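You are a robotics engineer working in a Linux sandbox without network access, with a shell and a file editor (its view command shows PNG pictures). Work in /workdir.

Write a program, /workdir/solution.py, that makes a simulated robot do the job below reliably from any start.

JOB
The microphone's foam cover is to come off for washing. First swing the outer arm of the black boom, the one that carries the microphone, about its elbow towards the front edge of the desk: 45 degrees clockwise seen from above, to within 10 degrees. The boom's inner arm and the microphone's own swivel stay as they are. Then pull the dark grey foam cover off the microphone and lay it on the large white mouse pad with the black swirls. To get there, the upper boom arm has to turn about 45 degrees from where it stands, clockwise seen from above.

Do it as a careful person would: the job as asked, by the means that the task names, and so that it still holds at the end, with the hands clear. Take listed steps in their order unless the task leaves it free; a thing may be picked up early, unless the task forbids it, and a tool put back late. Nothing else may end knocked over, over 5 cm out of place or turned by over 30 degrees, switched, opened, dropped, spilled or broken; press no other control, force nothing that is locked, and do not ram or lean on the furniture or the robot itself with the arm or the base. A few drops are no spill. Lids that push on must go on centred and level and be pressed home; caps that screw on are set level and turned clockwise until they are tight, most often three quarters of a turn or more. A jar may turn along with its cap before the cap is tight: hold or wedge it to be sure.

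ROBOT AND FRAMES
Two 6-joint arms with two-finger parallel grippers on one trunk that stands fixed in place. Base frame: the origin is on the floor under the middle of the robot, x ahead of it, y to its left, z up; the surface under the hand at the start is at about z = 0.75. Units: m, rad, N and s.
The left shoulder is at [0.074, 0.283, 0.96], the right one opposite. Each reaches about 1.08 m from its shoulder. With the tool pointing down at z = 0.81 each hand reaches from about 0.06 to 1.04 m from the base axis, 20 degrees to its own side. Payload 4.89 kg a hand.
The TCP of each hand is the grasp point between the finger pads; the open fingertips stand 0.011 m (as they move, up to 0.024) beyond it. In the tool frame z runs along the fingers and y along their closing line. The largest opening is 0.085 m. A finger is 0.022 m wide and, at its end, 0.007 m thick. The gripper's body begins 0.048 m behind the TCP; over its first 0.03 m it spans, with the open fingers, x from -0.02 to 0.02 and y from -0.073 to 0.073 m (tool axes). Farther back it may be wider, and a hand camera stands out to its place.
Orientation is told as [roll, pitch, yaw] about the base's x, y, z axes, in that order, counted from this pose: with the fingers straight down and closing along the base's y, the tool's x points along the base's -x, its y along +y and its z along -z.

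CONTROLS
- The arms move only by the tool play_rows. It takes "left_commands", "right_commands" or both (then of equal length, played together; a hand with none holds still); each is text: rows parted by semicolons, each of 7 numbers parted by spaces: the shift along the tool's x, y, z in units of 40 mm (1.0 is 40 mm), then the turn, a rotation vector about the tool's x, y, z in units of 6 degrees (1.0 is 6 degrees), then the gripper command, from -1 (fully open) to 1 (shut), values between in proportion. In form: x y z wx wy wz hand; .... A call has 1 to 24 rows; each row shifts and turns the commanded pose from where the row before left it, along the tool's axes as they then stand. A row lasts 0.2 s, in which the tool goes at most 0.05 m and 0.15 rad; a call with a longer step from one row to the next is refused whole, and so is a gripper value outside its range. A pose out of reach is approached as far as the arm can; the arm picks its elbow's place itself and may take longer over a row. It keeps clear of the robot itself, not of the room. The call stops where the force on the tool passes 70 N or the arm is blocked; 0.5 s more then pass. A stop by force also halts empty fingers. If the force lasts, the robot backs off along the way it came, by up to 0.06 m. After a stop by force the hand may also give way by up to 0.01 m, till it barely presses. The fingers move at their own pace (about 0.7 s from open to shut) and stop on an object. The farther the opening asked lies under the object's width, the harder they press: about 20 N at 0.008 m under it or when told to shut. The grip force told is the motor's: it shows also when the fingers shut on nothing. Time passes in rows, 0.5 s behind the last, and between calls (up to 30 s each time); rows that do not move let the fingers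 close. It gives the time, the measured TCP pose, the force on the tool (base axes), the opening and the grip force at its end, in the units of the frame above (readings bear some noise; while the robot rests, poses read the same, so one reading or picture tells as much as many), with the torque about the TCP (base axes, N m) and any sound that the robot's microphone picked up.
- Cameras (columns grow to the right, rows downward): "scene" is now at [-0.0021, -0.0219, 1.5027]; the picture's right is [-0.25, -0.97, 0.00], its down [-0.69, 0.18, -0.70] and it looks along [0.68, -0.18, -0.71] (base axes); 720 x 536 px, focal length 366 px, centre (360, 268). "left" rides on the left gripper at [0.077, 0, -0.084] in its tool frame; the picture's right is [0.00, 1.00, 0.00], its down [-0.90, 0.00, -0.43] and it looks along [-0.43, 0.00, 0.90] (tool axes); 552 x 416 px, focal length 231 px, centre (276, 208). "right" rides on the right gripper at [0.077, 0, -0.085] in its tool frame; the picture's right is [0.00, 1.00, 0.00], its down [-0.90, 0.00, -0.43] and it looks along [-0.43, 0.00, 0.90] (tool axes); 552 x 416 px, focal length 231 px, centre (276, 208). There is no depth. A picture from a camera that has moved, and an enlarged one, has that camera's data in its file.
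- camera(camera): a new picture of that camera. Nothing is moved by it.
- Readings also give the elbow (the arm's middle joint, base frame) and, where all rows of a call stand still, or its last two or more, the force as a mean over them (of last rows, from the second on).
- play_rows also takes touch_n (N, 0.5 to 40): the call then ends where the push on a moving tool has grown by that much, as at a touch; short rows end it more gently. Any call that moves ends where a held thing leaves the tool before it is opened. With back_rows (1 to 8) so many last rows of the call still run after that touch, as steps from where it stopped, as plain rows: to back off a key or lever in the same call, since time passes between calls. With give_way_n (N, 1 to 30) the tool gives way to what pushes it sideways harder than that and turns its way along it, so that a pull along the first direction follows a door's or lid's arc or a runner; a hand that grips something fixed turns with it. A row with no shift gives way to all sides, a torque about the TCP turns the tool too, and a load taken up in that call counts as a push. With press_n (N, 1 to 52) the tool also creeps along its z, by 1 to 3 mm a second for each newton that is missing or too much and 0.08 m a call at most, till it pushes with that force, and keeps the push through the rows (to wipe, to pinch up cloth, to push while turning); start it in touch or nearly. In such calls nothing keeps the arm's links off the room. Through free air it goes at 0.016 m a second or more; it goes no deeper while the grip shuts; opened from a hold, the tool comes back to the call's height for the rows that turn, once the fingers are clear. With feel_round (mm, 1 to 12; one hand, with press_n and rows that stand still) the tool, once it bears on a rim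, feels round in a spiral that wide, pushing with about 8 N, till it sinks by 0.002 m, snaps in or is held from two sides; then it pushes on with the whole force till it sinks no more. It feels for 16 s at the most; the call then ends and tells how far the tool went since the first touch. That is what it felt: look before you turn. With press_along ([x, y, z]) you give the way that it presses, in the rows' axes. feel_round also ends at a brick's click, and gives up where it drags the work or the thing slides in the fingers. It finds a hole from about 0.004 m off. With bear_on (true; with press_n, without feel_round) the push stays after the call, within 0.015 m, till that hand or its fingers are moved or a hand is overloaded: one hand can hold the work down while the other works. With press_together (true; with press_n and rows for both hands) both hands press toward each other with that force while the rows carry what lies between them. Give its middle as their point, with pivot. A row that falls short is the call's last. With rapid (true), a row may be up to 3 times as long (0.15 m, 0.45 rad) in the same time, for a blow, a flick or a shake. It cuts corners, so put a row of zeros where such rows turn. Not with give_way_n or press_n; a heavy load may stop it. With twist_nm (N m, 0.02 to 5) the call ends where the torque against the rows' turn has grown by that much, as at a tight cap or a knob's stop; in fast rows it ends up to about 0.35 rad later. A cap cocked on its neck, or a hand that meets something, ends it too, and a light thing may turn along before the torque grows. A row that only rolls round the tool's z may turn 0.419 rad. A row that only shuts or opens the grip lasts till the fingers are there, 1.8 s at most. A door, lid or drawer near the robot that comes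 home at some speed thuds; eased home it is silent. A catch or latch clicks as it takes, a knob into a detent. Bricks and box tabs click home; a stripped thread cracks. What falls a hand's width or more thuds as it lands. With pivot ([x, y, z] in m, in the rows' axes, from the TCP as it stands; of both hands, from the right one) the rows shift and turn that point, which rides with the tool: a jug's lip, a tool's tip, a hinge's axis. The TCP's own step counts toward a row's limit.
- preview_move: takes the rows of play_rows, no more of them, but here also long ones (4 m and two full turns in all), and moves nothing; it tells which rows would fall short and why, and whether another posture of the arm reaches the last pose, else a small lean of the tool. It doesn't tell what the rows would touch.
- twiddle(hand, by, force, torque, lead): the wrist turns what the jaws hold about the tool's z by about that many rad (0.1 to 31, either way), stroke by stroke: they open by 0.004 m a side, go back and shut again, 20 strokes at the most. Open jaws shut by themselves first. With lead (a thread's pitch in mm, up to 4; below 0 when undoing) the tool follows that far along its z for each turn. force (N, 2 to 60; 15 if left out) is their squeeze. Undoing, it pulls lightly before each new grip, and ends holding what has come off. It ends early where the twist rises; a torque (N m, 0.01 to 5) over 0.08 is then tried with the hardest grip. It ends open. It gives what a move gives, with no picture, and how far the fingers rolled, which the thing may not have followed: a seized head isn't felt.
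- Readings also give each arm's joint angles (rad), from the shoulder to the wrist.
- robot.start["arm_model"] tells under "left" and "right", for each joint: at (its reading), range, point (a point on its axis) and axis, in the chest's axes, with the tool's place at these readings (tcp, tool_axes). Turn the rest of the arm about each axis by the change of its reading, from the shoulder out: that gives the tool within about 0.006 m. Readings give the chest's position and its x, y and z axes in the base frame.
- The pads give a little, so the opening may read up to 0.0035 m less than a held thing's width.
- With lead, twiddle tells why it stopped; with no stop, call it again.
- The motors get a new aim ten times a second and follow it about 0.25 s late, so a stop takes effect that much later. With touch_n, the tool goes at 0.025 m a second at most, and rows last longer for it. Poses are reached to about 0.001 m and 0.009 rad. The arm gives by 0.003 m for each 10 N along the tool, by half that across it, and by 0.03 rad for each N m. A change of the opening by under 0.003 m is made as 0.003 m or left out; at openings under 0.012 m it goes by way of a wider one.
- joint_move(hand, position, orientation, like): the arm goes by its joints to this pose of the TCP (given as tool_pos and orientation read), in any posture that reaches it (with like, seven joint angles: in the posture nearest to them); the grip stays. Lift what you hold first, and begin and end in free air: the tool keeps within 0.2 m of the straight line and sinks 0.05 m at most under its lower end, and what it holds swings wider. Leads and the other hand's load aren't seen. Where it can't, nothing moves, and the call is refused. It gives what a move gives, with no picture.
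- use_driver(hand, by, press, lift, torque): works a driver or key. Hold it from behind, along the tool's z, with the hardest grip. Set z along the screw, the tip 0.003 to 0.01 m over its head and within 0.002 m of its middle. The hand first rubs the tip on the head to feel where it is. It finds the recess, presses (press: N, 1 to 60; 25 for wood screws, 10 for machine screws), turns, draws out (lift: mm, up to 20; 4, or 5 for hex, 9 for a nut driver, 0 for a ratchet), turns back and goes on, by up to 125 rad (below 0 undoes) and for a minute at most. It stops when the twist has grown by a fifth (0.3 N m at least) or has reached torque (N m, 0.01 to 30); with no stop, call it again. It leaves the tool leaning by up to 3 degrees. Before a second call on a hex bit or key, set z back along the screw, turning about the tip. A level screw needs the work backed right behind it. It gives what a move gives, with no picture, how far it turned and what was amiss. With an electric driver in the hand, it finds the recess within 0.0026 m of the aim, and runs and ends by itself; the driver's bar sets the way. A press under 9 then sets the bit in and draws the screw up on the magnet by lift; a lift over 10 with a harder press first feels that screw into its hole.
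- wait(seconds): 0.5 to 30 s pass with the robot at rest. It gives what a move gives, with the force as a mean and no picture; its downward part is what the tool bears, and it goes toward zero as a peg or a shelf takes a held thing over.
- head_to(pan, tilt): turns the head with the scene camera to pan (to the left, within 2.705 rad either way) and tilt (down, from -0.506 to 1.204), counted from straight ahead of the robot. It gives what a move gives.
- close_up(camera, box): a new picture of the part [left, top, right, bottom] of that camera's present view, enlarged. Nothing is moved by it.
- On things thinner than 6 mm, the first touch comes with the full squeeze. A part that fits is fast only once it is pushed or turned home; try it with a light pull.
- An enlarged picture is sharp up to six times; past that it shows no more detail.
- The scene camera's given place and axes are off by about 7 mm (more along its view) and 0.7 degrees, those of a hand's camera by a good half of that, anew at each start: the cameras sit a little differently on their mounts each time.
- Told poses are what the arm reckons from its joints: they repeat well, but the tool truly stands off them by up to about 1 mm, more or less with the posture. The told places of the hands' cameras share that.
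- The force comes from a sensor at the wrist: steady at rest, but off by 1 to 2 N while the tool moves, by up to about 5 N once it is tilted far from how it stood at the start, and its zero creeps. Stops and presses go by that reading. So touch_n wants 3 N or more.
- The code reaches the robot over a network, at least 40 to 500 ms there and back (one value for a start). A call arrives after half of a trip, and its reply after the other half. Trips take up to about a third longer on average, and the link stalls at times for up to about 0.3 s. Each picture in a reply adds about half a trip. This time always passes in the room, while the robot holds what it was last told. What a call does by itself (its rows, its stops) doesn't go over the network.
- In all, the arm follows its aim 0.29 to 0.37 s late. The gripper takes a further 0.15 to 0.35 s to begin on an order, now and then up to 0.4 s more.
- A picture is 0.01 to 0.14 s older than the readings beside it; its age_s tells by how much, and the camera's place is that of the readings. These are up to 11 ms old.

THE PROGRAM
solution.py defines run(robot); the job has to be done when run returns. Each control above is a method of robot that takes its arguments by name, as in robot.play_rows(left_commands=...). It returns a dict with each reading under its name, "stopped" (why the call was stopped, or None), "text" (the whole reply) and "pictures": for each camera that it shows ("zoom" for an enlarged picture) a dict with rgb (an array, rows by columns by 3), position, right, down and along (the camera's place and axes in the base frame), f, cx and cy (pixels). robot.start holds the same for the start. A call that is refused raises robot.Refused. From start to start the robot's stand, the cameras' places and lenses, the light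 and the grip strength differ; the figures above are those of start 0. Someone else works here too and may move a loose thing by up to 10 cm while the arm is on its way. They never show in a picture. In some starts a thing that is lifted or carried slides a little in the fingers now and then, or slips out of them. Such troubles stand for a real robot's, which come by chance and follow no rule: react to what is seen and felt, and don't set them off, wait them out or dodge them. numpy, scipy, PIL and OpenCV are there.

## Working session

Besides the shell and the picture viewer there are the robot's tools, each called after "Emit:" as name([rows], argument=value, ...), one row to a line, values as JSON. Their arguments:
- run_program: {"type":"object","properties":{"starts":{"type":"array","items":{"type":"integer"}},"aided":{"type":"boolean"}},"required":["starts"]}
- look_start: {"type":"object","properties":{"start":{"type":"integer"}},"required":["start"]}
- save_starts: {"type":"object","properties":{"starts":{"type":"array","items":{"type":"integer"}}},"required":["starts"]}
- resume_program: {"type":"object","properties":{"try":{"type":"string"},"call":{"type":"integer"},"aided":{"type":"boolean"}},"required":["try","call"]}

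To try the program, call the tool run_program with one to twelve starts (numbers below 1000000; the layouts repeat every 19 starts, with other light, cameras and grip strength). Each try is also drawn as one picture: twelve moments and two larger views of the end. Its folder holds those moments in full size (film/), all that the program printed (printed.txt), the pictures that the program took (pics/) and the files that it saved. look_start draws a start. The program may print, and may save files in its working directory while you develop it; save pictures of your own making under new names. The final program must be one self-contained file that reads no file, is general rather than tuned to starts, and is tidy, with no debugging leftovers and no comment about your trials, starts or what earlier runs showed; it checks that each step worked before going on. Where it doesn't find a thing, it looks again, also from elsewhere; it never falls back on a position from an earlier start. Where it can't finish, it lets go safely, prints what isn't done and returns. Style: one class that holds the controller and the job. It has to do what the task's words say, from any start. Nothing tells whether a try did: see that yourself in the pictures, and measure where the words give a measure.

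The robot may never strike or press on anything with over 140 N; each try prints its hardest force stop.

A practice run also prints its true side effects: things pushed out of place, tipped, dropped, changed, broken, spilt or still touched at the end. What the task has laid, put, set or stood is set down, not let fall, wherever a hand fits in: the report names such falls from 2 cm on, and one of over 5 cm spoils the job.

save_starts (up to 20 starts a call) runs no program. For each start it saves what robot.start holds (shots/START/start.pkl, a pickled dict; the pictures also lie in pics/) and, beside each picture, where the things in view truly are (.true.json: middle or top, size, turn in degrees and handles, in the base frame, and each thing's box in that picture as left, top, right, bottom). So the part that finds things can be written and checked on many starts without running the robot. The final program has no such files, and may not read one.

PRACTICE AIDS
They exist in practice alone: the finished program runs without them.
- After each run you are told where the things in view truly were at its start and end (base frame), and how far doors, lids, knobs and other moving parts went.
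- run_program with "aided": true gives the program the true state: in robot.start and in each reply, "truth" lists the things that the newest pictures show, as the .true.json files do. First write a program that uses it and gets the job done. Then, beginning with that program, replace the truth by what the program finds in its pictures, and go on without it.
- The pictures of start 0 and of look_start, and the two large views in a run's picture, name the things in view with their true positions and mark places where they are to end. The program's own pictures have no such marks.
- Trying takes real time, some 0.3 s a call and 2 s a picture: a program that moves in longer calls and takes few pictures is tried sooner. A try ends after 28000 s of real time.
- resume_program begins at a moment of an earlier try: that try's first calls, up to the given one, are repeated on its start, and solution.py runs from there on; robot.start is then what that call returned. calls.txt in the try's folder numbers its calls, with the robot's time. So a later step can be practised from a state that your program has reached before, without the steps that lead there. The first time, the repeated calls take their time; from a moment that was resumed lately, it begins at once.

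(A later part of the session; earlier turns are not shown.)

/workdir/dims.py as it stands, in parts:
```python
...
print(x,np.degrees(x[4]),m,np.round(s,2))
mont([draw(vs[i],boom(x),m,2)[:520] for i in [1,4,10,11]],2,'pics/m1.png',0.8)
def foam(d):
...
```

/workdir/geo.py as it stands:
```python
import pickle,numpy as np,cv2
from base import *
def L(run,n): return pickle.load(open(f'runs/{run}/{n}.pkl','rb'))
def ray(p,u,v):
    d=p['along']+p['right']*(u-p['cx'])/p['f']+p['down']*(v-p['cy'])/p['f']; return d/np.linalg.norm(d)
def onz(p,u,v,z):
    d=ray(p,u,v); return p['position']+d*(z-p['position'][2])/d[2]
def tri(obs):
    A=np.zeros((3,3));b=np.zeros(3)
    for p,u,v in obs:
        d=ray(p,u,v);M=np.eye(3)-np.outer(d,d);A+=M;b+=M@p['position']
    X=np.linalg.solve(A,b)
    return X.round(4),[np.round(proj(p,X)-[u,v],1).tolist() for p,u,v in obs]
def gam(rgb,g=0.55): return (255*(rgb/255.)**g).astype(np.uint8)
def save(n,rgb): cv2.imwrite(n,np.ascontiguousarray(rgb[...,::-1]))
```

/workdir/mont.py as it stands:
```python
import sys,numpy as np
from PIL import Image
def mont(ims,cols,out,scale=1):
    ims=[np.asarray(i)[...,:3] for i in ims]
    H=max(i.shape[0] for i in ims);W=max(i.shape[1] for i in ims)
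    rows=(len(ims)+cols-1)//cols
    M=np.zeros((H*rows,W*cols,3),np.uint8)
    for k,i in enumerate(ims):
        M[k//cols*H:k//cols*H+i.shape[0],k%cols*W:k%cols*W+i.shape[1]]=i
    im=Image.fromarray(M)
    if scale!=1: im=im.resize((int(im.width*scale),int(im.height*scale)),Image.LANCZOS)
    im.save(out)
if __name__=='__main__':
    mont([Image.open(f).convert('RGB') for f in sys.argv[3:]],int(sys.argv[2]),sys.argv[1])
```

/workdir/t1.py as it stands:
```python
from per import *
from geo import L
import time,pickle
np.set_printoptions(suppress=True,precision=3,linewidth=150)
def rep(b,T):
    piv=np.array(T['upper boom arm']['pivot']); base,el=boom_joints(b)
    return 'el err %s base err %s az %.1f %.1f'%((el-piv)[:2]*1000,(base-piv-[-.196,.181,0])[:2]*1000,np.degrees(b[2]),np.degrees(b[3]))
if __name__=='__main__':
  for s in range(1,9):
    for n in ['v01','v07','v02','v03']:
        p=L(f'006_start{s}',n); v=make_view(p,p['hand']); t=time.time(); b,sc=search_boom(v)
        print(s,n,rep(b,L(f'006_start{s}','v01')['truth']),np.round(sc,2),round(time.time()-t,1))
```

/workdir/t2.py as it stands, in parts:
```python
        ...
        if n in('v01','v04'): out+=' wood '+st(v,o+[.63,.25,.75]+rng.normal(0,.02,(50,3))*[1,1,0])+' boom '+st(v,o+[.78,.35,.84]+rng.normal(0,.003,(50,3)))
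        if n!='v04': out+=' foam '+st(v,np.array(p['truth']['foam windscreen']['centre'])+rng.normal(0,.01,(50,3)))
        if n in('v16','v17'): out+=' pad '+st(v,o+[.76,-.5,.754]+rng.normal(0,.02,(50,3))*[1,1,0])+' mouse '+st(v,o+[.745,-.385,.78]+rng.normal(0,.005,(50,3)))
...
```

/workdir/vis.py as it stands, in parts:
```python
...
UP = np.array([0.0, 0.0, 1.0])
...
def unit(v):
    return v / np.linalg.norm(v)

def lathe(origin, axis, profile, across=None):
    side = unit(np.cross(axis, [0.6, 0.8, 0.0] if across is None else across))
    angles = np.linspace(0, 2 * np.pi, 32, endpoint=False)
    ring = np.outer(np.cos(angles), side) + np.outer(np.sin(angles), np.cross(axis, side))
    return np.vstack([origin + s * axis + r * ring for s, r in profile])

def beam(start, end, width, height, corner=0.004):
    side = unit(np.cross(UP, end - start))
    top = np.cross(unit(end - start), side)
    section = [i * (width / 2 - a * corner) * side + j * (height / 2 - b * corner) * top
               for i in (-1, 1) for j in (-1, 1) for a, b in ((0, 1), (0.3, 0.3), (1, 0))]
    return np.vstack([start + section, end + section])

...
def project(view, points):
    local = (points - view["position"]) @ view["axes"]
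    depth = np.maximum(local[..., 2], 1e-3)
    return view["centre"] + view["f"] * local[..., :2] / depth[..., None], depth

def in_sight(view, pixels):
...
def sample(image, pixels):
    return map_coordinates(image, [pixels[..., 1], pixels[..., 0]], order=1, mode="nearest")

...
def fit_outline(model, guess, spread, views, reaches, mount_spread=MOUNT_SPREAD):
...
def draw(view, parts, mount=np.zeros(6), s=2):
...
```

```bash
cd /workdir && cat > per.py <<'EOF'
from vis import *
import vis
DESK=0.75
INNER, OUTER = 0.2668, 0.2215
def ramp(x,a,b): return np.clip((x-a)/(b-a),0,1)
def make_view(p,c):
    v=vis.make_view(p,c)
    r,g,b=cv2.GaussianBlur(p['rgb'].astype(np.float32),(0,0),0.7).transpose(2,0,1)
    warm=(r-b)/(r+b+10)
    v['wood']=ramp(warm,.14,.25)*ramp(r-g,8,18)*ramp(r,45,70)
    v['dark']=ramp(np.maximum(r,g),120,90)*ramp(r-b,34,20)
    return v
def heading(a): return np.stack([np.cos(a),np.sin(a),np.zeros_like(a)],-1)
def boom_joints(b):
    base=np.array([b[0],b[1],b[4]])
    return base, base+INNER*heading(b[2])
def boom_parts(b):
    base,elbow=boom_joints(b)
    return [lathe(base,UP,[(0,.0365),(.0085,.0365)]),lathe(base,UP,[(.005,.0176),(.1086,.0176)]),
      beam(base+.0885*UP,elbow+.0885*UP,.0257,.0345),
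      beam(elbow+.1305*UP,elbow+OUTER*heading(b[3])+.1493*UP,.025,.0362),lathe(elbow,UP,[(.07,.0142),(.147,.0142)])]
def on_arm(az,v): return v[0]*heading(az)+v[1]*heading(az+np.pi/2)+v[2]*UP
def bar_score(view,start,end,radius,count=10):
    """How much each line from start to end looks like a dark bar on the wooden desk."""
    points=start[...,None,:]+np.linspace(0,1,count)[:,None]*(end-start)[...,None,:]
    side=np.cross((end-start)[...,None,:],points-view['position'])
    side/=np.linalg.norm(side,axis=-1,keepdims=True)
    core=np.min([sample(view['dark'],project(view,points+k*radius*side)[0]) for k in (-.5,0,.5)],axis=0)
    flanks=[project(view,points+k*(radius+.012)*side)[0] for k in (-1,1)]
    wood=np.mean([sample(view['wood'],p)*in_sight(view,p) for p in flanks],axis=0)
    return np.mean(core*(.2+.8*wood)*in_sight(view,project(view,points)[0]),axis=-1)
FOAM_AT=np.array([.44,.044,.261]); FOAM_AX=unit(np.array([.338,-.319,1]))
def search_boom(view,n=5):
    x,y=np.meshgrid(np.arange(.3,1.1,.006),np.arange(-.7,.9,.006))
    feet=np.stack([x.ravel(),y.ravel(),np.full(x.size,DESK)],1)
    post=bar_score(view,feet+.03*UP,feet+.07*UP,.018,4)
    away=feet-view['position']; away[:,2]=0; away/=np.linalg.norm(away,axis=1,keepdims=True)
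    for way in (away,np.cross(away,UP)): post+=bar_score(view,feet-.012*way,feet+.012*way,.036,3)
    best=np.argsort(-post)[:300]; feet,post=feet[best],post[best]/3
    angles=np.radians(np.arange(-180,180,2.)); ways=heading(angles)
    start=feet[:,None]+.0885*UP
    inner=bar_score(view,start+.03*ways,start+(INNER-.02)*ways,.019)+post[:,None]
    i,j=np.unravel_index(np.argsort(-inner.ravel())[:100],inner.shape)
    elbows=(feet[i]+INNER*ways[j])[:,None]
    foam=elbows+on_arm(angles,FOAM_AT); axis=on_arm(angles,FOAM_AX)
    fs=bar_score(view,foam-.06*axis,foam+.04*axis,.03,6)
    os_=bar_score(view,elbows+.03*ways+.133*UP,elbows+OUTER*ways+.149*UP,.019)
    outer=(os_+.5*fs)*(ways[j]@ways.T>-.8)+inner[i,j][:,None]
    k,l=np.unravel_index(np.argmax(outer),outer.shape)
    return np.array([*feet[i[k],:2],angles[j[k]],angles[l],DESK]),(post[i[k]],inner[i[k],j[k]]-post[i[k]],os_[k,l],fs[k,l])
EOF
python3 t1.py
```

```text
1 v01 el err [8.271 0.476] base err [ 6. -2.] az -42.0 -128.0 [0.83 0.95 0.41 0.88] 0.5
1 v07 el err [2.271 0.476] base err [ 0. -2.] az -42.0 -170.0 [0.82 0.84 0.57 0.82] 0.4
1 v02 el err [2.271 6.476] base err [0. 4.] az -42.0 -122.0 [0.83 0.92 0.42 0.17] 0.5
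1 v03 el err [-4.08  -6.335] base err [ 0. -2.] az -44.0 -124.0 [0.67 0.82 0.61 0.  ] 0.6
2 v01 el err [ -2.729 -28.524] base err [ -5. -31.] az -42.0 -128.0 [0.83 0.94 0.51 0.47] 0.4
2 v07 el err [ -2.729 -22.524] base err [ -5. -25.] az -42.0 -172.0 [0.83 0.83 0.56 0.85] 0.5
2 v02 el err [9.381 2.504] base err [ 1. -7.] az -40.0 -126.0 [0.83 0.93 0.42 0.2 ] 0.5
2 v03 el err [-9.08  -5.335] base err [-5. -1.] az -44.0 -124.0 [0.69 0.82 0.66 0.  ] 0.5
3 v01 el err [ 1.271 10.476] base err [-1.  8.] az -42.0 -126.0 [0.86 0.96 0.51 0.53] 0.4
3 v07 el err [ 1.271 10.476] base err [-1.  8.] az -42.0 -172.0 [0.86 0.88 0.52 0.93] 0.4
3 v02 el err [7.381 5.504] base err [-1. -4.] az -40.0 -122.0 [0.83 0.93 0.44 0.16] 0.5
3 v03 el err [ 1.271 -1.524] base err [-1. -4.] az -42.0 -124.0 [0.66 0.83 0.71 0.  ] 0.5
4 v01 el err [14.381  7.504] base err [ 6. -2.] az -40.0 -124.0 [0.81 0.99 0.43 0.79] 0.5
4 v07 el err [14.271  6.476] base err [12.  4.] az -42.0 -172.0 [0.83 0.87 0.59 0.84] 0.5
4 v02 el err [-4.08   5.665] base err [ 0. 10.] az -44.0 -128.0 [0.82 0.93 0.44 0.1 ] 0.5
4 v03 el err [2.271 0.476] base err [ 0. -2.] az -42.0 -124.0 [0.71 0.84 0.71 0.  ] 0.5
5 v01 el err [ 3.381 15.504] base err [-5.  6.] az -40.0 -126.0 [0.82 0.94 0.41 0.71] 0.4
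5 v07 el err [-2.729 14.476] base err [-5. 12.] az -42.0 -170.0 [0.83 0.85 0.49 0.91] 0.5
5 v02 el err [15.381  3.504] base err [ 7. -6.] az -40.0 -120.0 [0.84 0.96 0.43 0.2 ] 0.5
5 v03 el err [ 3.271 -3.524] base err [ 1. -6.] az -42.0 -126.0 [0.64 0.79 0.69 0.  ] 0.5
6 v01 el err [7.92  5.665] base err [12. 10.] az -44.0 -126.0 [0.83 0.96 0.39 0.86] 0.5
6 v07 el err [7.92  5.665] base err [12. 10.] az -44.0 -170.0 [0.83 0.86 0.68 0.79] 0.4
6 v02 el err [14.381  1.504] base err [ 6. -8.] az -40.0 -126.0 [0.84 0.92 0.41 0.2 ] 0.5
6 v03 el err [-3.729 -5.524] base err [-6. -8.] az -42.0 -128.0 [0.69 0.78 0.64 0.  ] 0.5
7 v01 el err [15.381 -8.496] base err [  7. -18.] az -40.0 -126.0 [0.76 0.96 0.45 0.74] 0.5
7 v07 el err [ 15.271 -15.524] base err [ 13. -18.] az -42.0 -172.0 [0.83 0.87 0.51 0.95] 0.4
7 v02 el err [15.271  8.476] base err [13.  6.] az -42.0 -126.0 [0.83 0.94 0.43 0.23] 0.5
7 v03 el err [-3.08  -4.335] base err [1. 0.] az -44.0 -124.0 [0.69 0.85 0.64 0.  ] 0.5
8 v01 el err [ 1.92  -0.335] base err [6. 4.] az -44.0 -128.0 [0.83 0.94 0.36 0.87] 0.4
8 v07 el err [1.92  5.665] base err [ 6. 10.] az -44.0 -170.0 [0.83 0.83 0.64 0.76] 0.4
8 v02 el err [8.381 7.504] base err [ 0. -2.] az -40.0 -126.0 [0.83 0.94 0.43 0.2 ] 0.4
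8 v03 el err [2.271 0.476] base err [ 0. -2.] az -42.0 -124.0 [0.68 0.83 0.68 0.  ] 0.5
```

```bash
cd /workdir && cat > t3.py <<'EOF'
from per import *
from geo import L
from t1 import rep
import time
np.set_printoptions(suppress=True,precision=1,linewidth=170)
for s in range(1,9):
    P={n:L(f'006_start{s}','v%02d'%n) for n in range(1,8)}; V={n:make_view(p,p['hand']) for n,p in P.items()}; T=P[1]['truth']
    b,_=search_boom(V[1]); t=time.time()
    sp=np.array([.03,.03,.08,.1,.003])
    for ns,re in (([2],[.035,.02,.01,.005]),([2,3],[.012,.006,.003]),([2,3,4],[.006,.003,.002])):
        b,m,sup=fit_outline(boom_parts,b,sp,[V[n] for n in ns],re)
        print(s,ns,rep(b,T),'z %.1f'%(1000*(b[4]-.75)),np.round(sup,2).tolist(),m*1000,round(time.time()-t,1))
    g=b.copy(); g[3]-=np.radians(45)
    c,m2,sup=fit_outline(boom_parts,g,sp,[V[5],V[6]],[.012,.006,.003,.002])
    print(s,'after',rep(c,T),'swing %.1f true %s'%(np.degrees(b[3]-c[3]),P[7]['truth']['upper boom arm']['now']),np.round(sup,2).tolist())
EOF
python3 t3.py
```

```text
1 [2] el err [-2.5  3.9] base err [-1.8  4.7] az -43.0 -125.1 z 0.5 [0.81] [-0.1 -0.4  0.5 -1.4  0.7  4.4] 0.2
1 [2, 3] el err [-2.  -1.9] base err [-0.   0.2] az -43.3 -126.2 z 1.6 [0.82, 0.84] [-2.3 -2.   1.4 -5.2 -4.5  7.2] 0.4
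1 [2, 3, 4] el err [-1.9 -1. ] base err [-2.1 -1.1] az -42.7 -125.7 z 1.5 [0.81, 0.83, 0.88] [-2.4 -0.2  1.  -3.  -0.9 -1.7] 0.6
1 after el err [-3.2 -3. ] base err [-1.1 -0.7] az -43.4 -170.8 swing 45.2 true 44.6 [0.87, 0.87]
2 [2] el err [ 2.6 -1.9] base err [ 2.7 -1.7] az -42.8 -125.3 z -0.9 [0.82] [-0.3  0.8 -0.8  1.4  1.6  8.8] 0.2
2 [2, 3] el err [ 1.1 -0.1] base err [2.3 1.3] az -43.1 -126.0 z -0.0 [0.82, 0.82] [ 2.9 -0.1 -1.1  0.   0.1 12.2] 0.4
2 [2, 3, 4] el err [0.6 0.1] base err [0.5 0. ] az -42.7 -125.7 z 0.7 [0.83, 0.82, 0.88] [ 2.9  1.  -2.1  0.4  1.7  6.5] 0.6
2 after el err [0.4 3.3] base err [1.4 4.5] az -43.1 -171.2 swing 45.5 true 45.3 [0.84, 0.84]
3 [2] el err [-4.2 -0.4] base err [-4.2 -0.3] az -42.7 -125.3 z -0.1 [0.81] [0.1 0.1 0.  0.4 1.2 5.5] 0.2
3 [2, 3] el err [-1.3 -2.5] base err [-0.6 -1.8] az -42.9 -125.9 z 1.0 [0.81, 0.84] [ 1.4  0.5  2.7 -1.3 -5.   6.5] 0.4
3 [2, 3, 4] el err [-1.7 -2.2] base err [-2.  -2.4] az -42.6 -125.7 z 1.8 [0.8, 0.82, 0.88] [-0.   1.7  1.1 -1.  -2.2  4.4] 0.6
3 after el err [-0.5 -0.2] base err [1.2 1.6] az -43.3 -171.2 swing 45.4 true 45.0 [0.84, 0.81]
4 [2] el err [-5.2  2. ] base err [-4.2  3.1] az -43.0 -126.2 z -0.2 [0.81] [-0.1  0.2  0.1 -1.7  0.2  0.1] 0.2
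4 [2, 3] el err [-1.2 -1.3] base err [0.6 0.7] az -43.3 -126.4 z 0.1 [0.8, 0.81] [ 0.4  1.7  4.  -0.7 -6.8 -0.2] 0.4
4 [2, 3, 4] el err [-0.8 -0.2] base err [-1.1 -0.5] az -42.6 -125.7 z -0.4 [0.8, 0.82, 0.87] [ 0.8  2.8  4.3  0.8 -3.1 -9.4] 0.6
4 after el err [-0.1  0.7] base err [2.4 3.4] az -43.5 -171.6 swing 45.9 true 45.2 [0.85, 0.8]
5 [2] el err [1.7 1.5] base err [1.8 1.6] az -42.8 -124.9 z 0.9 [0.83] [ 0.1 -0.9  0.4  5.6  2.2  8.8] 0.2
5 [2, 3] el err [-0.6 -0.1] base err [0.9 1.5] az -43.2 -126.1 z 2.5 [0.84, 0.81] [ 0.1 -2.7 -1.5  1.5 -0.1 14.1] 0.4
5 [2, 3, 4] el err [-0.9  0.1] base err [-1.  0.] az -42.7 -125.7 z 3.0 [0.82, 0.82, 0.88] [ 0.8 -1.1 -2.   3.2  1.1  6.2] 0.6
5 after el err [-3.5  0.9] base err [-1.3  3.3] az -43.4 -171.9 swing 46.2 true 45.6 [0.84, 0.86]
6 [2] el err [9.5 0.6] base err [9.9 1.1] az -42.9 -125.5 z -1.2 [0.81] [ 0.1  1.2 -0.7 -1.4  1.   4.6] 0.2
6 [2, 3] el err [12.1  5.5] base err [13.4  7. ] az -43.1 -126.2 z 0.2 [0.81, 0.39] [ 4.6  1.5  1.9 -4.   1.2  9. ] 0.4
6 [2, 3, 4] el err [11.4  2.5] base err [15.   6.4] az -43.9 -126.8 z 1.5 [0.82, 0.38, 0.18] [  8.5   2.7   1.9  -2.6 -10.3  10.7] 0.7
6 after el err [10.6  3.4] base err [8.6 1.3] az -42.1 -169.9 swing 43.1 true 44.7 [0.44, 0.39]
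7 [2] el err [7.6 2.8] base err [8.4 3.7] az -43.0 -125.0 z 0.6 [0.82] [-0.2 -0.6  0.3  0.   0.7  3.9] 0.2
7 [2, 3] el err [2.1 0.1] base err [5.1 3.2] az -43.6 -126.6 z 2.1 [0.82, 0.8] [ 0.3 -4.1 -5.  -5.4 -4.5 10.5] 0.4
7 [2, 3, 4] el err [ 1.2 -0.1] base err [1.6 0.3] az -42.8 -125.8 z 3.4 [0.82, 0.8, 0.87] [ 3.  -1.3 -5.7 -3.  -5.2 -4.3] 0.6
7 after el err [-2.5  3.9] base err [-1.3  5.2] az -43.1 -170.7 swing 44.9 true 44.8 [0.85, 0.82]
8 [2] el err [0.6 7.3] base err [1.4 8.2] az -43.0 -125.4 z -1.0 [0.83] [-0.   1.  -0.5 -1.7  0.7  5.6] 0.2
8 [2, 3] el err [-0.3  1.2] base err [1.4 3. ] az -43.2 -126.1 z -1.2 [0.82, 0.84] [-2.6 -1.  -0.  -3.3 -3.1  5.7] 0.4
8 [2, 3, 4] el err [-0.4  1.6] base err [-0.4  1.6] az -42.7 -125.6 z -0.9 [0.82, 0.84, 0.86] [-1.6  0.5 -0.4 -1.7 -2.2 -2.6] 0.6
8 after el err [-0.2 -1.7] base err [1.7 0.4] az -43.3 -170.9 swing 45.3 true 44.7 [0.86, 0.82]
```

```bash
cd /workdir && cat >> per.py <<'EOF'
FOAM_PROFILE=[(-.055,.0306)]+[(.0362+.017*np.sin(t),.0129+.017*np.cos(t)) for t in np.linspace(0,np.pi/2,6)]
def mic_parts(m):
    axis=unit(np.array([m[3],m[4],1.]))
    return [lathe(m[:3],axis,FOAM_PROFILE),lathe(m[:3],axis,[(-.06,.0257),(-.126,.0257)])]
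EOF
cat > t4.py <<'EOF'
from per import *
from geo import L
from t1 import rep
from mont import mont
import time
np.set_printoptions(suppress=True,precision=1,linewidth=170)
ims=[]
for s in range(1,9):
    P={n:L(f'006_start{s}','v%02d'%n) for n in range(1,10)}; V={n:make_view(p,p['hand']) for n,p in P.items()}; T=P[1]['truth']
    b,_=search_boom(V[1]); t=time.time()
    sp=np.array([.03,.03,.08,.1,.003]); re=[.03,.02,.01,.005,.003]
    for ns in ([2],[2,3],[2,3,4]):
        b,m,sup=fit_outline(boom_parts,b,sp,[V[n] for n in ns],re)
    print(s,ns,rep(b,T),'z %.1f'%(1000*(b[4]-.75)),np.round(sup,2).tolist(),m*1000,round(time.time()-t,1))
    g=b.copy(); g[3]-=np.radians(45)
    c,m2,sup=fit_outline(boom_parts,g,sp,[V[5],V[6]],re)
    print(s,'after',rep(c,T),'swing %.1f true %s'%(np.degrees(b[3]-c[3]),P[7]['truth']['upper boom arm']['now']),np.round(sup,2).tolist())
    _,el=boom_joints(c); a=on_arm(c[3],FOAM_AX); f=np.array([*(el+on_arm(c[3],FOAM_AT)),a[0]/a[2],a[1]/a[2]])
    tr=np.array(P[9]['truth']['foam windscreen']['centre'])
    print('   prior',(f[:3]-tr)*1000,(f[3:]*100))
    for ns in ([8],[8,9]):
        f2,m,sup=fit_outline(mic_parts,f,np.array([.02,.02,.01,.1,.1]),[V[n] for n in ns],re)
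        print('   foam',ns,(f2[:3]-tr)*1000,f2[3:]*100,np.round(sup,2).tolist(),m*1000)
    if s<5: ims+=[draw(V[n],mic_parts(f2),m,2)[:680,300:800] for n in (8,9)]
mont(ims,4,'pics/m1.png',.75)
EOF
python3 t4.py
```

```text
1 [2, 3, 4] el err [-1.9 -1. ] base err [-2.1 -1.2] az -42.7 -125.7 z 1.5 [0.81, 0.83, 0.88] [-2.4 -0.2  1.  -3.1 -1.  -1.7] 0.8
1 after el err [-3.  -3.1] base err [-0.9 -0.9] az -43.4 -170.9 swing 45.2 true 44.6 [0.87, 0.85]
   prior [-3.5  0.6  2.2] [-38.4  26.1]
   foam [8] [-2.3  0.8 -1.4] [-38.  26.] [0.8] [ 0.  -0.1 -0.8  0.2 -0.  -0.1]
   foam [8, 9] [-2.9 -0.9 -1.8] [-38.1  25.6] [0.81, 0.63] [-0.5  1.1 -0.5 -0.8  0.6  1. ]
2 [2, 3, 4] el err [0.7 0.1] base err [0.6 0. ] az -42.7 -125.7 z 0.6 [0.83, 0.82, 0.88] [ 3.   1.  -2.   0.4  1.7  6.5] 0.8
2 after el err [0.4 3.3] base err [1.5 4.5] az -43.1 -171.3 swing 45.6 true 45.3 [0.84, 0.84]
   prior [0.2 4.9 0.4] [-38.3  26.4]
   foam [8] [-2.6  4.4  1.6] [-37.5  25.3] [0.84] [ 0.   0.   0.3 -0.1 -0.  -0.3]
   foam [8, 9] [-3.6  0.7  0.1] [-37.8  25.5] [0.85, 0.66] [-1.4  3.1  0.8 -3.   2.4  4.3]
3 [2, 3, 4] el err [-1.7 -2.2] base err [-1.9 -2.5] az -42.6 -125.8 z 1.7 [0.8, 0.82, 0.88] [ 0.   1.7  1.2 -0.9 -2.3  4.4] 0.8
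3 after el err [-0.4 -0.3] base err [1.3 1.5] az -43.3 -171.2 swing 45.5 true 45.0 [0.84, 0.81]
   prior [-1.5  3.   2.4] [-38.3  26.4]
   foam [8] [ 0.6 -3.7  5.2] [-38.6  25.7] [0.83] [-0.1 -0.   0.7 -0.1 -0.2 -0.3]
   foam [8, 9] [ 0.9 -5.4  0.2] [-38.5  25.5] [0.84, 0.61] [-1.1  2.1  5.5 -2.4  0.7  2.8]
4 [2, 3, 4] el err [-0.8 -0.2] base err [-1.1 -0.5] az -42.6 -125.7 z -0.4 [0.8, 0.81, 0.88] [ 0.8  2.8  4.3  1.  -3.2 -9.5] 0.8
4 after el err [-0.2  0.5] base err [2.5 3.3] az -43.6 -171.7 swing 46.0 true 45.2 [0.85, 0.8]
   prior [-1.2  5.2  1.2] [-38.1  26.7]
   foam [8] [  6.1   4.1 -10.4] [-38.6  27.1] [0.82] [ 0.1 -0.3 -2.8  0.7 -0.2 -0.1]
   foam [8, 9] [-0.3  1.2 -0.1] [-38.9  26.6] [0.82, 0.63] [ -0.7   1.1 -15.    3.   -4.6  -8.5]
5 [2, 3, 4] el err [-0.9  0.1] base err [-1.  0.] az -42.7 -125.7 z 3.0 [0.82, 0.82, 0.88] [ 0.8 -1.1 -2.   3.2  1.   6.2] 0.8
5 after el err [-3.4  0.9] base err [-1.3  3.2] az -43.4 -171.9 swing 46.2 true 45.6 [0.84, 0.86]
   prior [-3.8  4.3  2.6] [-38.   26.8]
   foam [8] [ 0.1 -1.2  4.5] [-37.1  25.4] [0.8] [-0.2 -0.   0.5 -0.1 -0.2 -0.3]
   foam [8, 9] [-1.2 -2.1  0.5] [-37.9  26.3] [0.8, 0.66] [-1.2  2.4  2.4 -2.   0.4 -6.1]
6 [2, 3, 4] el err [-0.5  1.5] base err [-0.6  1.3] az -42.7 -125.7 z -2.0 [0.8, 0.8, 0.89] [ 2.5 -1.5 -9.7 -0.2  0.1  1.2] 0.8
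6 after el err [-3.   3.1] base err [-1.4  4.8] az -43.2 -170.9 swing 45.2 true 44.7 [0.83, 0.83]
   prior [-3.5  6.1 -4.5] [-38.4  26.2]
   foam [8] [-4.3 -3.2  4.3] [-37.9  25.7] [0.8] [-0.2  0.1  2.2 -0.4 -0.2 -0.3]
   foam [8, 9] [-2.8 -3.1 -0.2] [-38.2  25.6] [0.79, 0.62] [-0.4  0.5  7.  -1.8  1.4  0.2]
7 [2, 3, 4] el err [ 1.3 -0. ] base err [1.6 0.4] az -42.8 -125.8 z 3.3 [0.82, 0.81, 0.87] [ 3.  -1.3 -5.7 -3.1 -5.1 -4.2] 0.8
7 after el err [-2.2  3.8] base err [-1.   5.1] az -43.1 -170.7 swing 45.0 true 44.8 [0.85, 0.82]
   prior [-3.4  4.4  2.1] [-38.5  26. ]
   foam [8] [-3.8  3.6  3.7] [-37.8  25.5] [0.81] [-0.   0.   0.4 -0.1 -0.1 -0.2]
   foam [8, 9] [-3.   4.1 -1. ] [-37.9  26.1] [0.81, 0.63] [-0.3  0.8  4.7 -1.3  0.3 -0.5]
8 [2, 3, 4] el err [-0.3  1.6] base err [-0.4  1.6] az -42.7 -125.6 z -1.0 [0.82, 0.84, 0.86] [-1.6  0.5 -0.3 -1.7 -2.2 -2.6] 0.8
8 after el err [-0.1 -1.9] base err [1.8 0.2] az -43.3 -170.9 swing 45.3 true 44.7 [0.86, 0.83]
   prior [-0.6  2.2 -0.8] [-38.4  26.2]
   foam [8] [4.2 1.1 3.9] [-38.7  26. ] [0.81] [-0.2  0.1  1.  -0.3 -0.2 -0.1]
   foam [8, 9] [ 3.3 -1.9  0.2] [-38.4  25.4] [0.82, 0.63] [-1.5  3.1  4.4 -2.6 -0.3  3.1]
```

View /workdir/pics/m1.png

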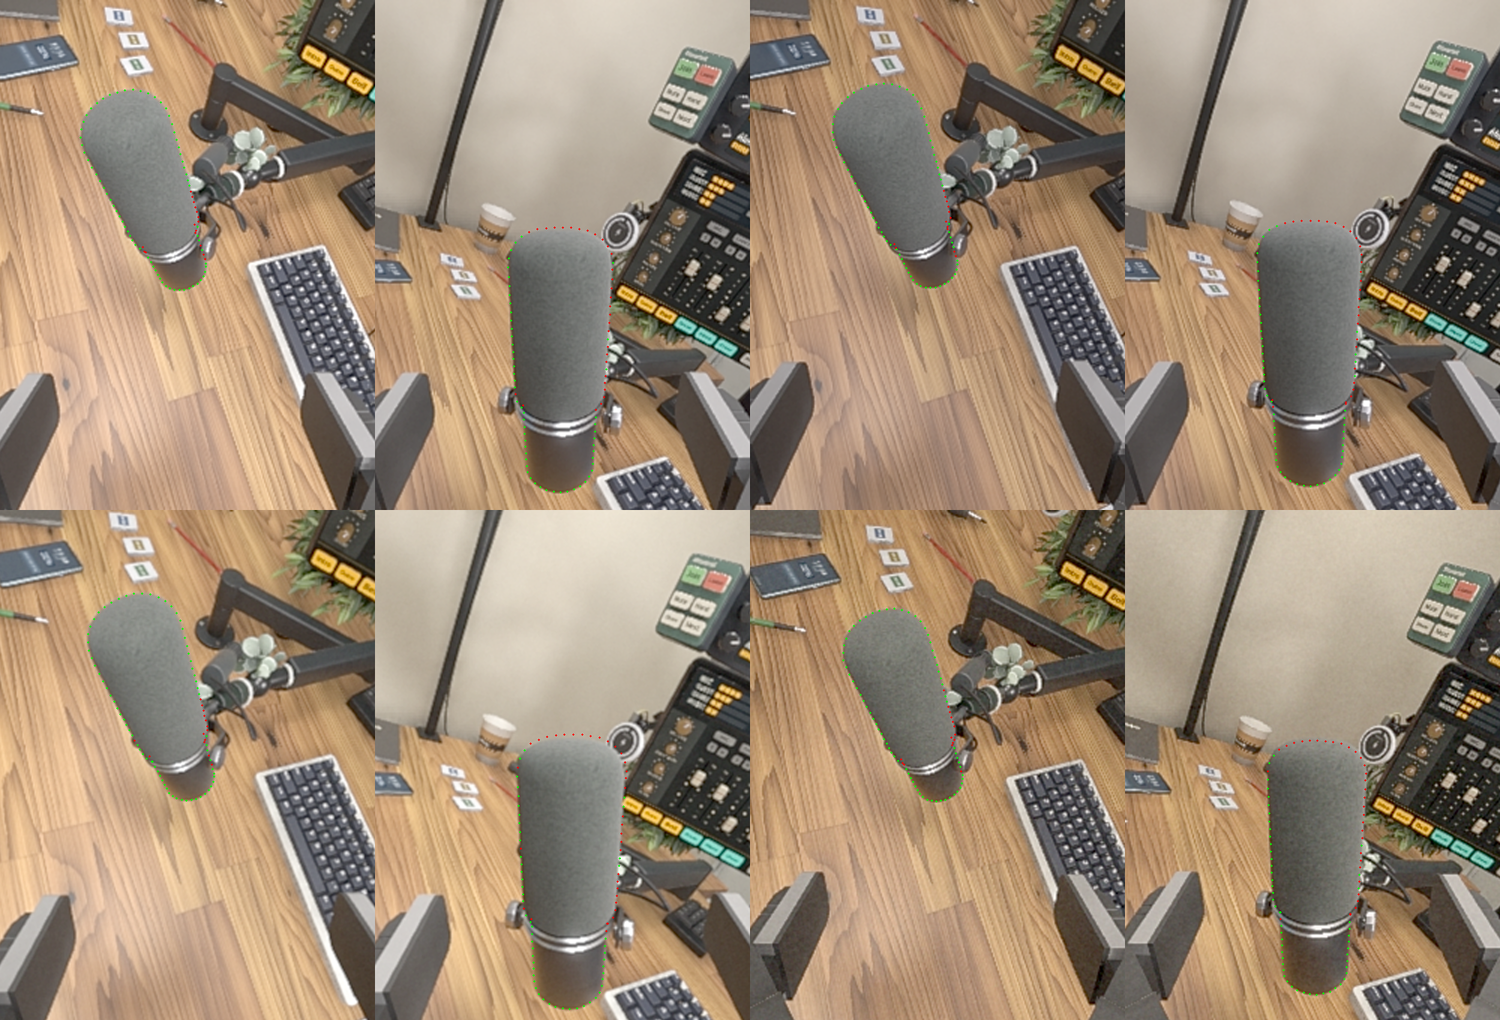

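```bash
cd /workdir && cat >> per.py <<'EOF'
CELL=.004
def desk_grid(z=DESK):
    x,y=np.meshgrid(np.arange(.1,1.2,CELL),np.arange(-1,1,CELL),indexing='ij')
    return np.stack([x,y,np.full_like(x,z)],-1)
def from_above(view,z):
    px,_=project(view,desk_grid(z)); px=px.astype(np.float32)
    return cv2.remap(view['rgb'].astype(np.float32),px[...,0],px[...,1],cv2.INTER_LINEAR),in_sight(view,px)
EOF
cat > t5.py <<'EOF'
from per import *
from geo import L,gam
from mont import mont
ims=[];i2=[]
for s in (1,2,3,4,5,7):
    p=L(f'006_start{s}','v17'); v=make_view(p,'scene'); im,seen=from_above(v,.754)
    im=im[70:250,50:280][::-1,::-1]; b=cv2.GaussianBlur(im,(0,0),1.5)
    yel=(b[...,1]-b[...,2])/(b[...,1]+b[...,2]+20)
    white=(b.min(2)>130)&(abs(b[...,0]-b[...,2])<30); yel-=np.median(yel[white])
    ims.append(cv2.resize(gam(im.clip(0,255),.8),None,fx=2,fy=2)); i2.append(cv2.resize(np.repeat((128+yel*2000).clip(0,255).astype(np.uint8)[...,None],3,2),None,fx=2,fy=2))
mont(ims[:3]+i2[:3]+ims[3:]+i2[3:],3,'pics/m1.png',.9)
EOF
python3 t5.py
```

```text
(no output)
```

View /workdir/pics/m1.png

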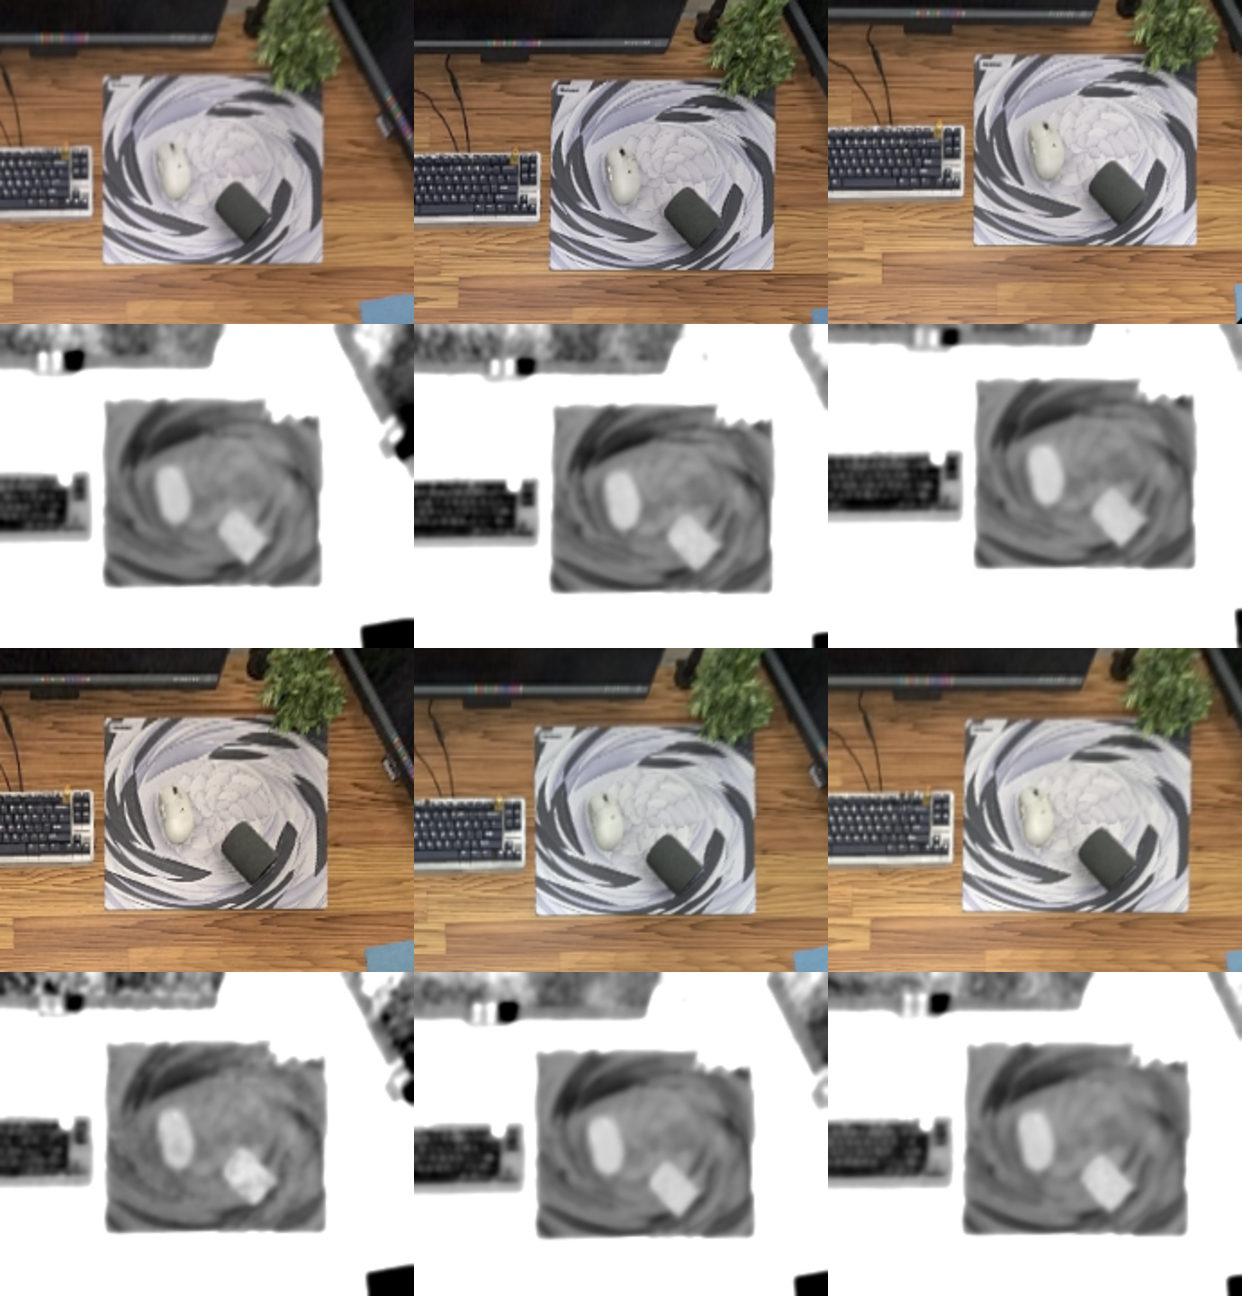

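```bash
cd /workdir && cat > t6.py <<'EOF'
from per import *
from geo import L
from t1 import rep
np.set_printoptions(suppress=True,precision=1,linewidth=170)
for s in range(1,9):
    o=[]
    for n in (1,7,17):
        p=L(f'006_start{s}','v%02d'%n); v=make_view(p,'scene'); b0,sc=search_boom(v)
        b,m,sup=fit_outline(boom_parts,b0,np.array([.03,.03,.08,.1,.003]),[v],[.015,.01,.005,.003])
        o.append('%.0f>%.1f %.1f sup %.2f true %.1f'%(np.degrees(b0[3]),np.degrees(b[3]),np.degrees(b[2]),sup[0],-125.7-p['truth']['upper boom arm']['now']))
    print(s,' | '.join(o),np.round(sc,2).tolist())
EOF
python3 t6.py; python3 -c "
import pickle
r=pickle.load(open('/workdir/shots/0/start.pkl','rb')); print([k for k in r]); print(r['pictures']['left'].keys())"; cat last.sh; cat summ.py | head -30
```

```text
1 -128>-124.7 -41.9 sup 0.81 true -125.7 | -170>-169.4 -42.3 sup 0.89 true -170.3 | -170>-169.5 -42.3 sup 0.89 true -170.3 [0.8299999833106995, 0.8399999737739563, 0.5199999809265137, 0.75]
2 -128>-125.4 -42.4 sup 0.78 true -125.7 | -172>-171.7 -42.5 sup 0.84 true -171.0 | -172>-171.6 -42.4 sup 0.85 true -170.9 [0.8299999833106995, 0.8299999833106995, 0.5600000023841858, 0.6899999976158142]
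3 -126>-124.5 -42.6 sup 0.79 true -125.7 | -172>-170.7 -42.6 sup 0.79 true -170.7 | -170>-170.5 -42.5 sup 0.80 true -170.6 [0.8299999833106995, 0.8799999952316284, 0.47999998927116394, 0.800000011920929]
4 -124>-124.9 -41.6 sup 0.80 true -125.7 | -172>-170.5 -41.9 sup 0.87 true -170.9 | -170>-170.3 -41.9 sup 0.85 true -170.9 [0.8100000023841858, 0.8600000143051147, 0.6100000143051147, 0.6399999856948853]
5 -126>-124.3 -41.9 sup 0.80 true -125.7 | -170>-170.3 -42.2 sup 0.86 true -171.3 | -170>-170.3 -42.2 sup 0.86 true -171.2 [0.8299999833106995, 0.8399999737739563, 0.49000000953674316, 0.7699999809265137]
6 -126>-124.8 -42.7 sup 0.81 true -125.7 | -170>-170.3 -43.0 sup 0.88 true -170.4 | -170>-170.2 -43.1 sup 0.88 true -170.3 [0.8299999833106995, 0.8600000143051147, 0.6800000071525574, 0.6700000166893005]
7 -126>-124.2 -42.4 sup 0.84 true -125.7 | -172>-171.0 -42.6 sup 0.85 true -170.5 | -172>-171.1 -42.8 sup 0.87 true -170.4 [0.7900000214576721, 0.8500000238418579, 0.5, 0.7300000190734863]
8 -128>-125.2 -43.3 sup 0.83 true -125.7 | -170>-170.2 -43.5 sup 0.89 true -170.4 | -170>-170.3 -43.5 sup 0.91 true -170.4 [0.8299999833106995, 0.8299999833106995, 0.6299999952316284, 0.6399999856948853]
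['stopped', 'text', 't', 'left_tool_pos', 'left_orientation', 'left_contact_force', 'left_wrist_torque', 'left_gripper_width', 'left_finger_force', 'left_joint angles', 'left_elbow', 'right_tool_pos', 'right_orientation', 'right_contact_force', 'right_wrist_torque', 'right_gripper_width', 'right_finger_force', 'right_joint angles', 'right_elbow', 'chest position', 'chest axes', 'head pan, tilt', 'pictures', 'arm_model']
dict_keys(['position', 'right', 'down', 'along', 'f', 'cx', 'cy', 'age_s', 'rgb'])
#!/bin/bash
# last.sh N : folders of the last N runs
ls -d runs/* | tail -$1
import pickle,json,numpy as np
from PIL import Image
ims=[]
for i in range(19):
    s=pickle.load(open(f'shots/{i}/start.pkl','rb'))
    T={}
    for c in ['scene','left','right']:
        for t in json.load(open(f'shots/{i}/pics/000_{c}.true.json'))['things']: T[t['name']]=t
    print(i,'L',s['left_tool_pos'],s['left_orientation'],'R',s['right_tool_pos'],s['right_orientation'],s['head pan, tilt'],s['chest position'], s['pictures']['scene']['f'],s['pictures']['right']['f'])
    for n in T:
        if 'key' in n or 'dial' in n: continue
        print('    ',{k:v for k,v in T[n].items() if k not in('box','moves','axis')})
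    print('    ',T.get('key light dial',{}).get('centre'), T.get('share call key',{}).get('centre'))
    ims.append(s['pictures']['scene']['rgb'])
for k in range(0,19,4):
    g=ims[k:k+4]
    while len(g)<4: g.append(np.zeros_like(g[0]))
    Image.fromarray(np.vstack([np.hstack(g[:2]),np.hstack(g[2:])])).save(f'pics/sheet{k}.png')
```

```bash
cd /workdir && ls runs/006_start1/pics | head -12; cat runs/006_start1/pics/$(ls runs/006_start1/pics | grep json | sed -n 5p) | head -c 700; echo; head -c 1200 runs/006_start1/calls.txt; cp solution.py aided_dev.py
```

```text
000_left.json
000_left.png
000_right.json
000_right.png
000_scene.json
000_scene.png
006_scene.json
006_scene.png
008_left.json
008_left.png
013_left.json
013_left.png
{"position": [0.3385, 0.2941, 1.0971], "right": [-0.0306, 0.9995, 0.0025], "down": [0.23, 0.0046, 0.9732], "along": [0.9727, 0.0304, -0.23], "f": 231.2, "cx": 276.0, "cy": 208.0, "age_s": 0.027}
1 1.3 s play_rows
2 2.8 s play_rows
3 6.0 s play_rows
4 7.1 s head_to
5 7.3 s camera
6 9.6 s play_rows
7 9.7 s camera
8 12.9 s play_rows
9 15.6 s play_rows
10 17.1 s play_rows
11 17.1 s camera
12 18.5 s play_rows
13 18.6 s camera
14 24.9 s play_rows
15 26.8 s play_rows
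16 31.7 s play_rows
17 33.4 s play_rows
18 34.7 s play_rows
19 34.8 s camera
20 36.0 s play_rows
21 36.0 s camera
22 37.6 s play_rows
23 39.1 s play_rows
24 42.4 s play_rows
25 45.7 s play_rows
26 45.7 s camera
27 48.7 s play_rows
28 51.2 s play_rows
29 51.3 s camera
30 53.4 s play_rows
31 53.5 s camera
32 58.7 s play_rows
33 60.9 s play_rows
34 60.9 s camera
35 64.7 s play_rows
36 64.7 s camera
37 67.5 s play_rows
38 67.5 s camera
39 70.5 s play_rows
40 70.5 s camera
41 74.9 s play_rows
42 74.9 s camera
43 76.5 s play_rows
44 76.5 s camera
45 78.1 s play_rows
46 78.1 s camera
47 81.1 s play_rows
48 83.8 s play_rows
49 83.8 s camera
```

```bash
cd /workdir && python3 -c "
import pickle,numpy as np
from geo import *
from mont import mont
best=[]
for i in range(19):
    s=pickle.load(open(f'shots/{i}/start.pkl','rb')); best.append((s['head pan, tilt'][0],i))
best.sort(); print(best[:4])
ims=[gam(pickle.load(open(f'shots/{i}/start.pkl','rb'))['pictures']['scene']['rgb'],.7) for _,i in best[:1]]
ims.append(gam(L('006_start3','v17')['rgb'],.7))
mont(ims,2,'pics/m1.png')
"; ls runs/006_start3/film
```

```text
[(-0.257, 0), (-0.195, 3), (-0.175, 9), (-0.175, 17)]
00_0s.png
01_8s.png
02_14s.png
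03_27s.png
04_33s.png
05_46s.png
06_49s.png
07_63s.png
08_68s.png
09_81s.png
10_86s.png
11_89s.png
```

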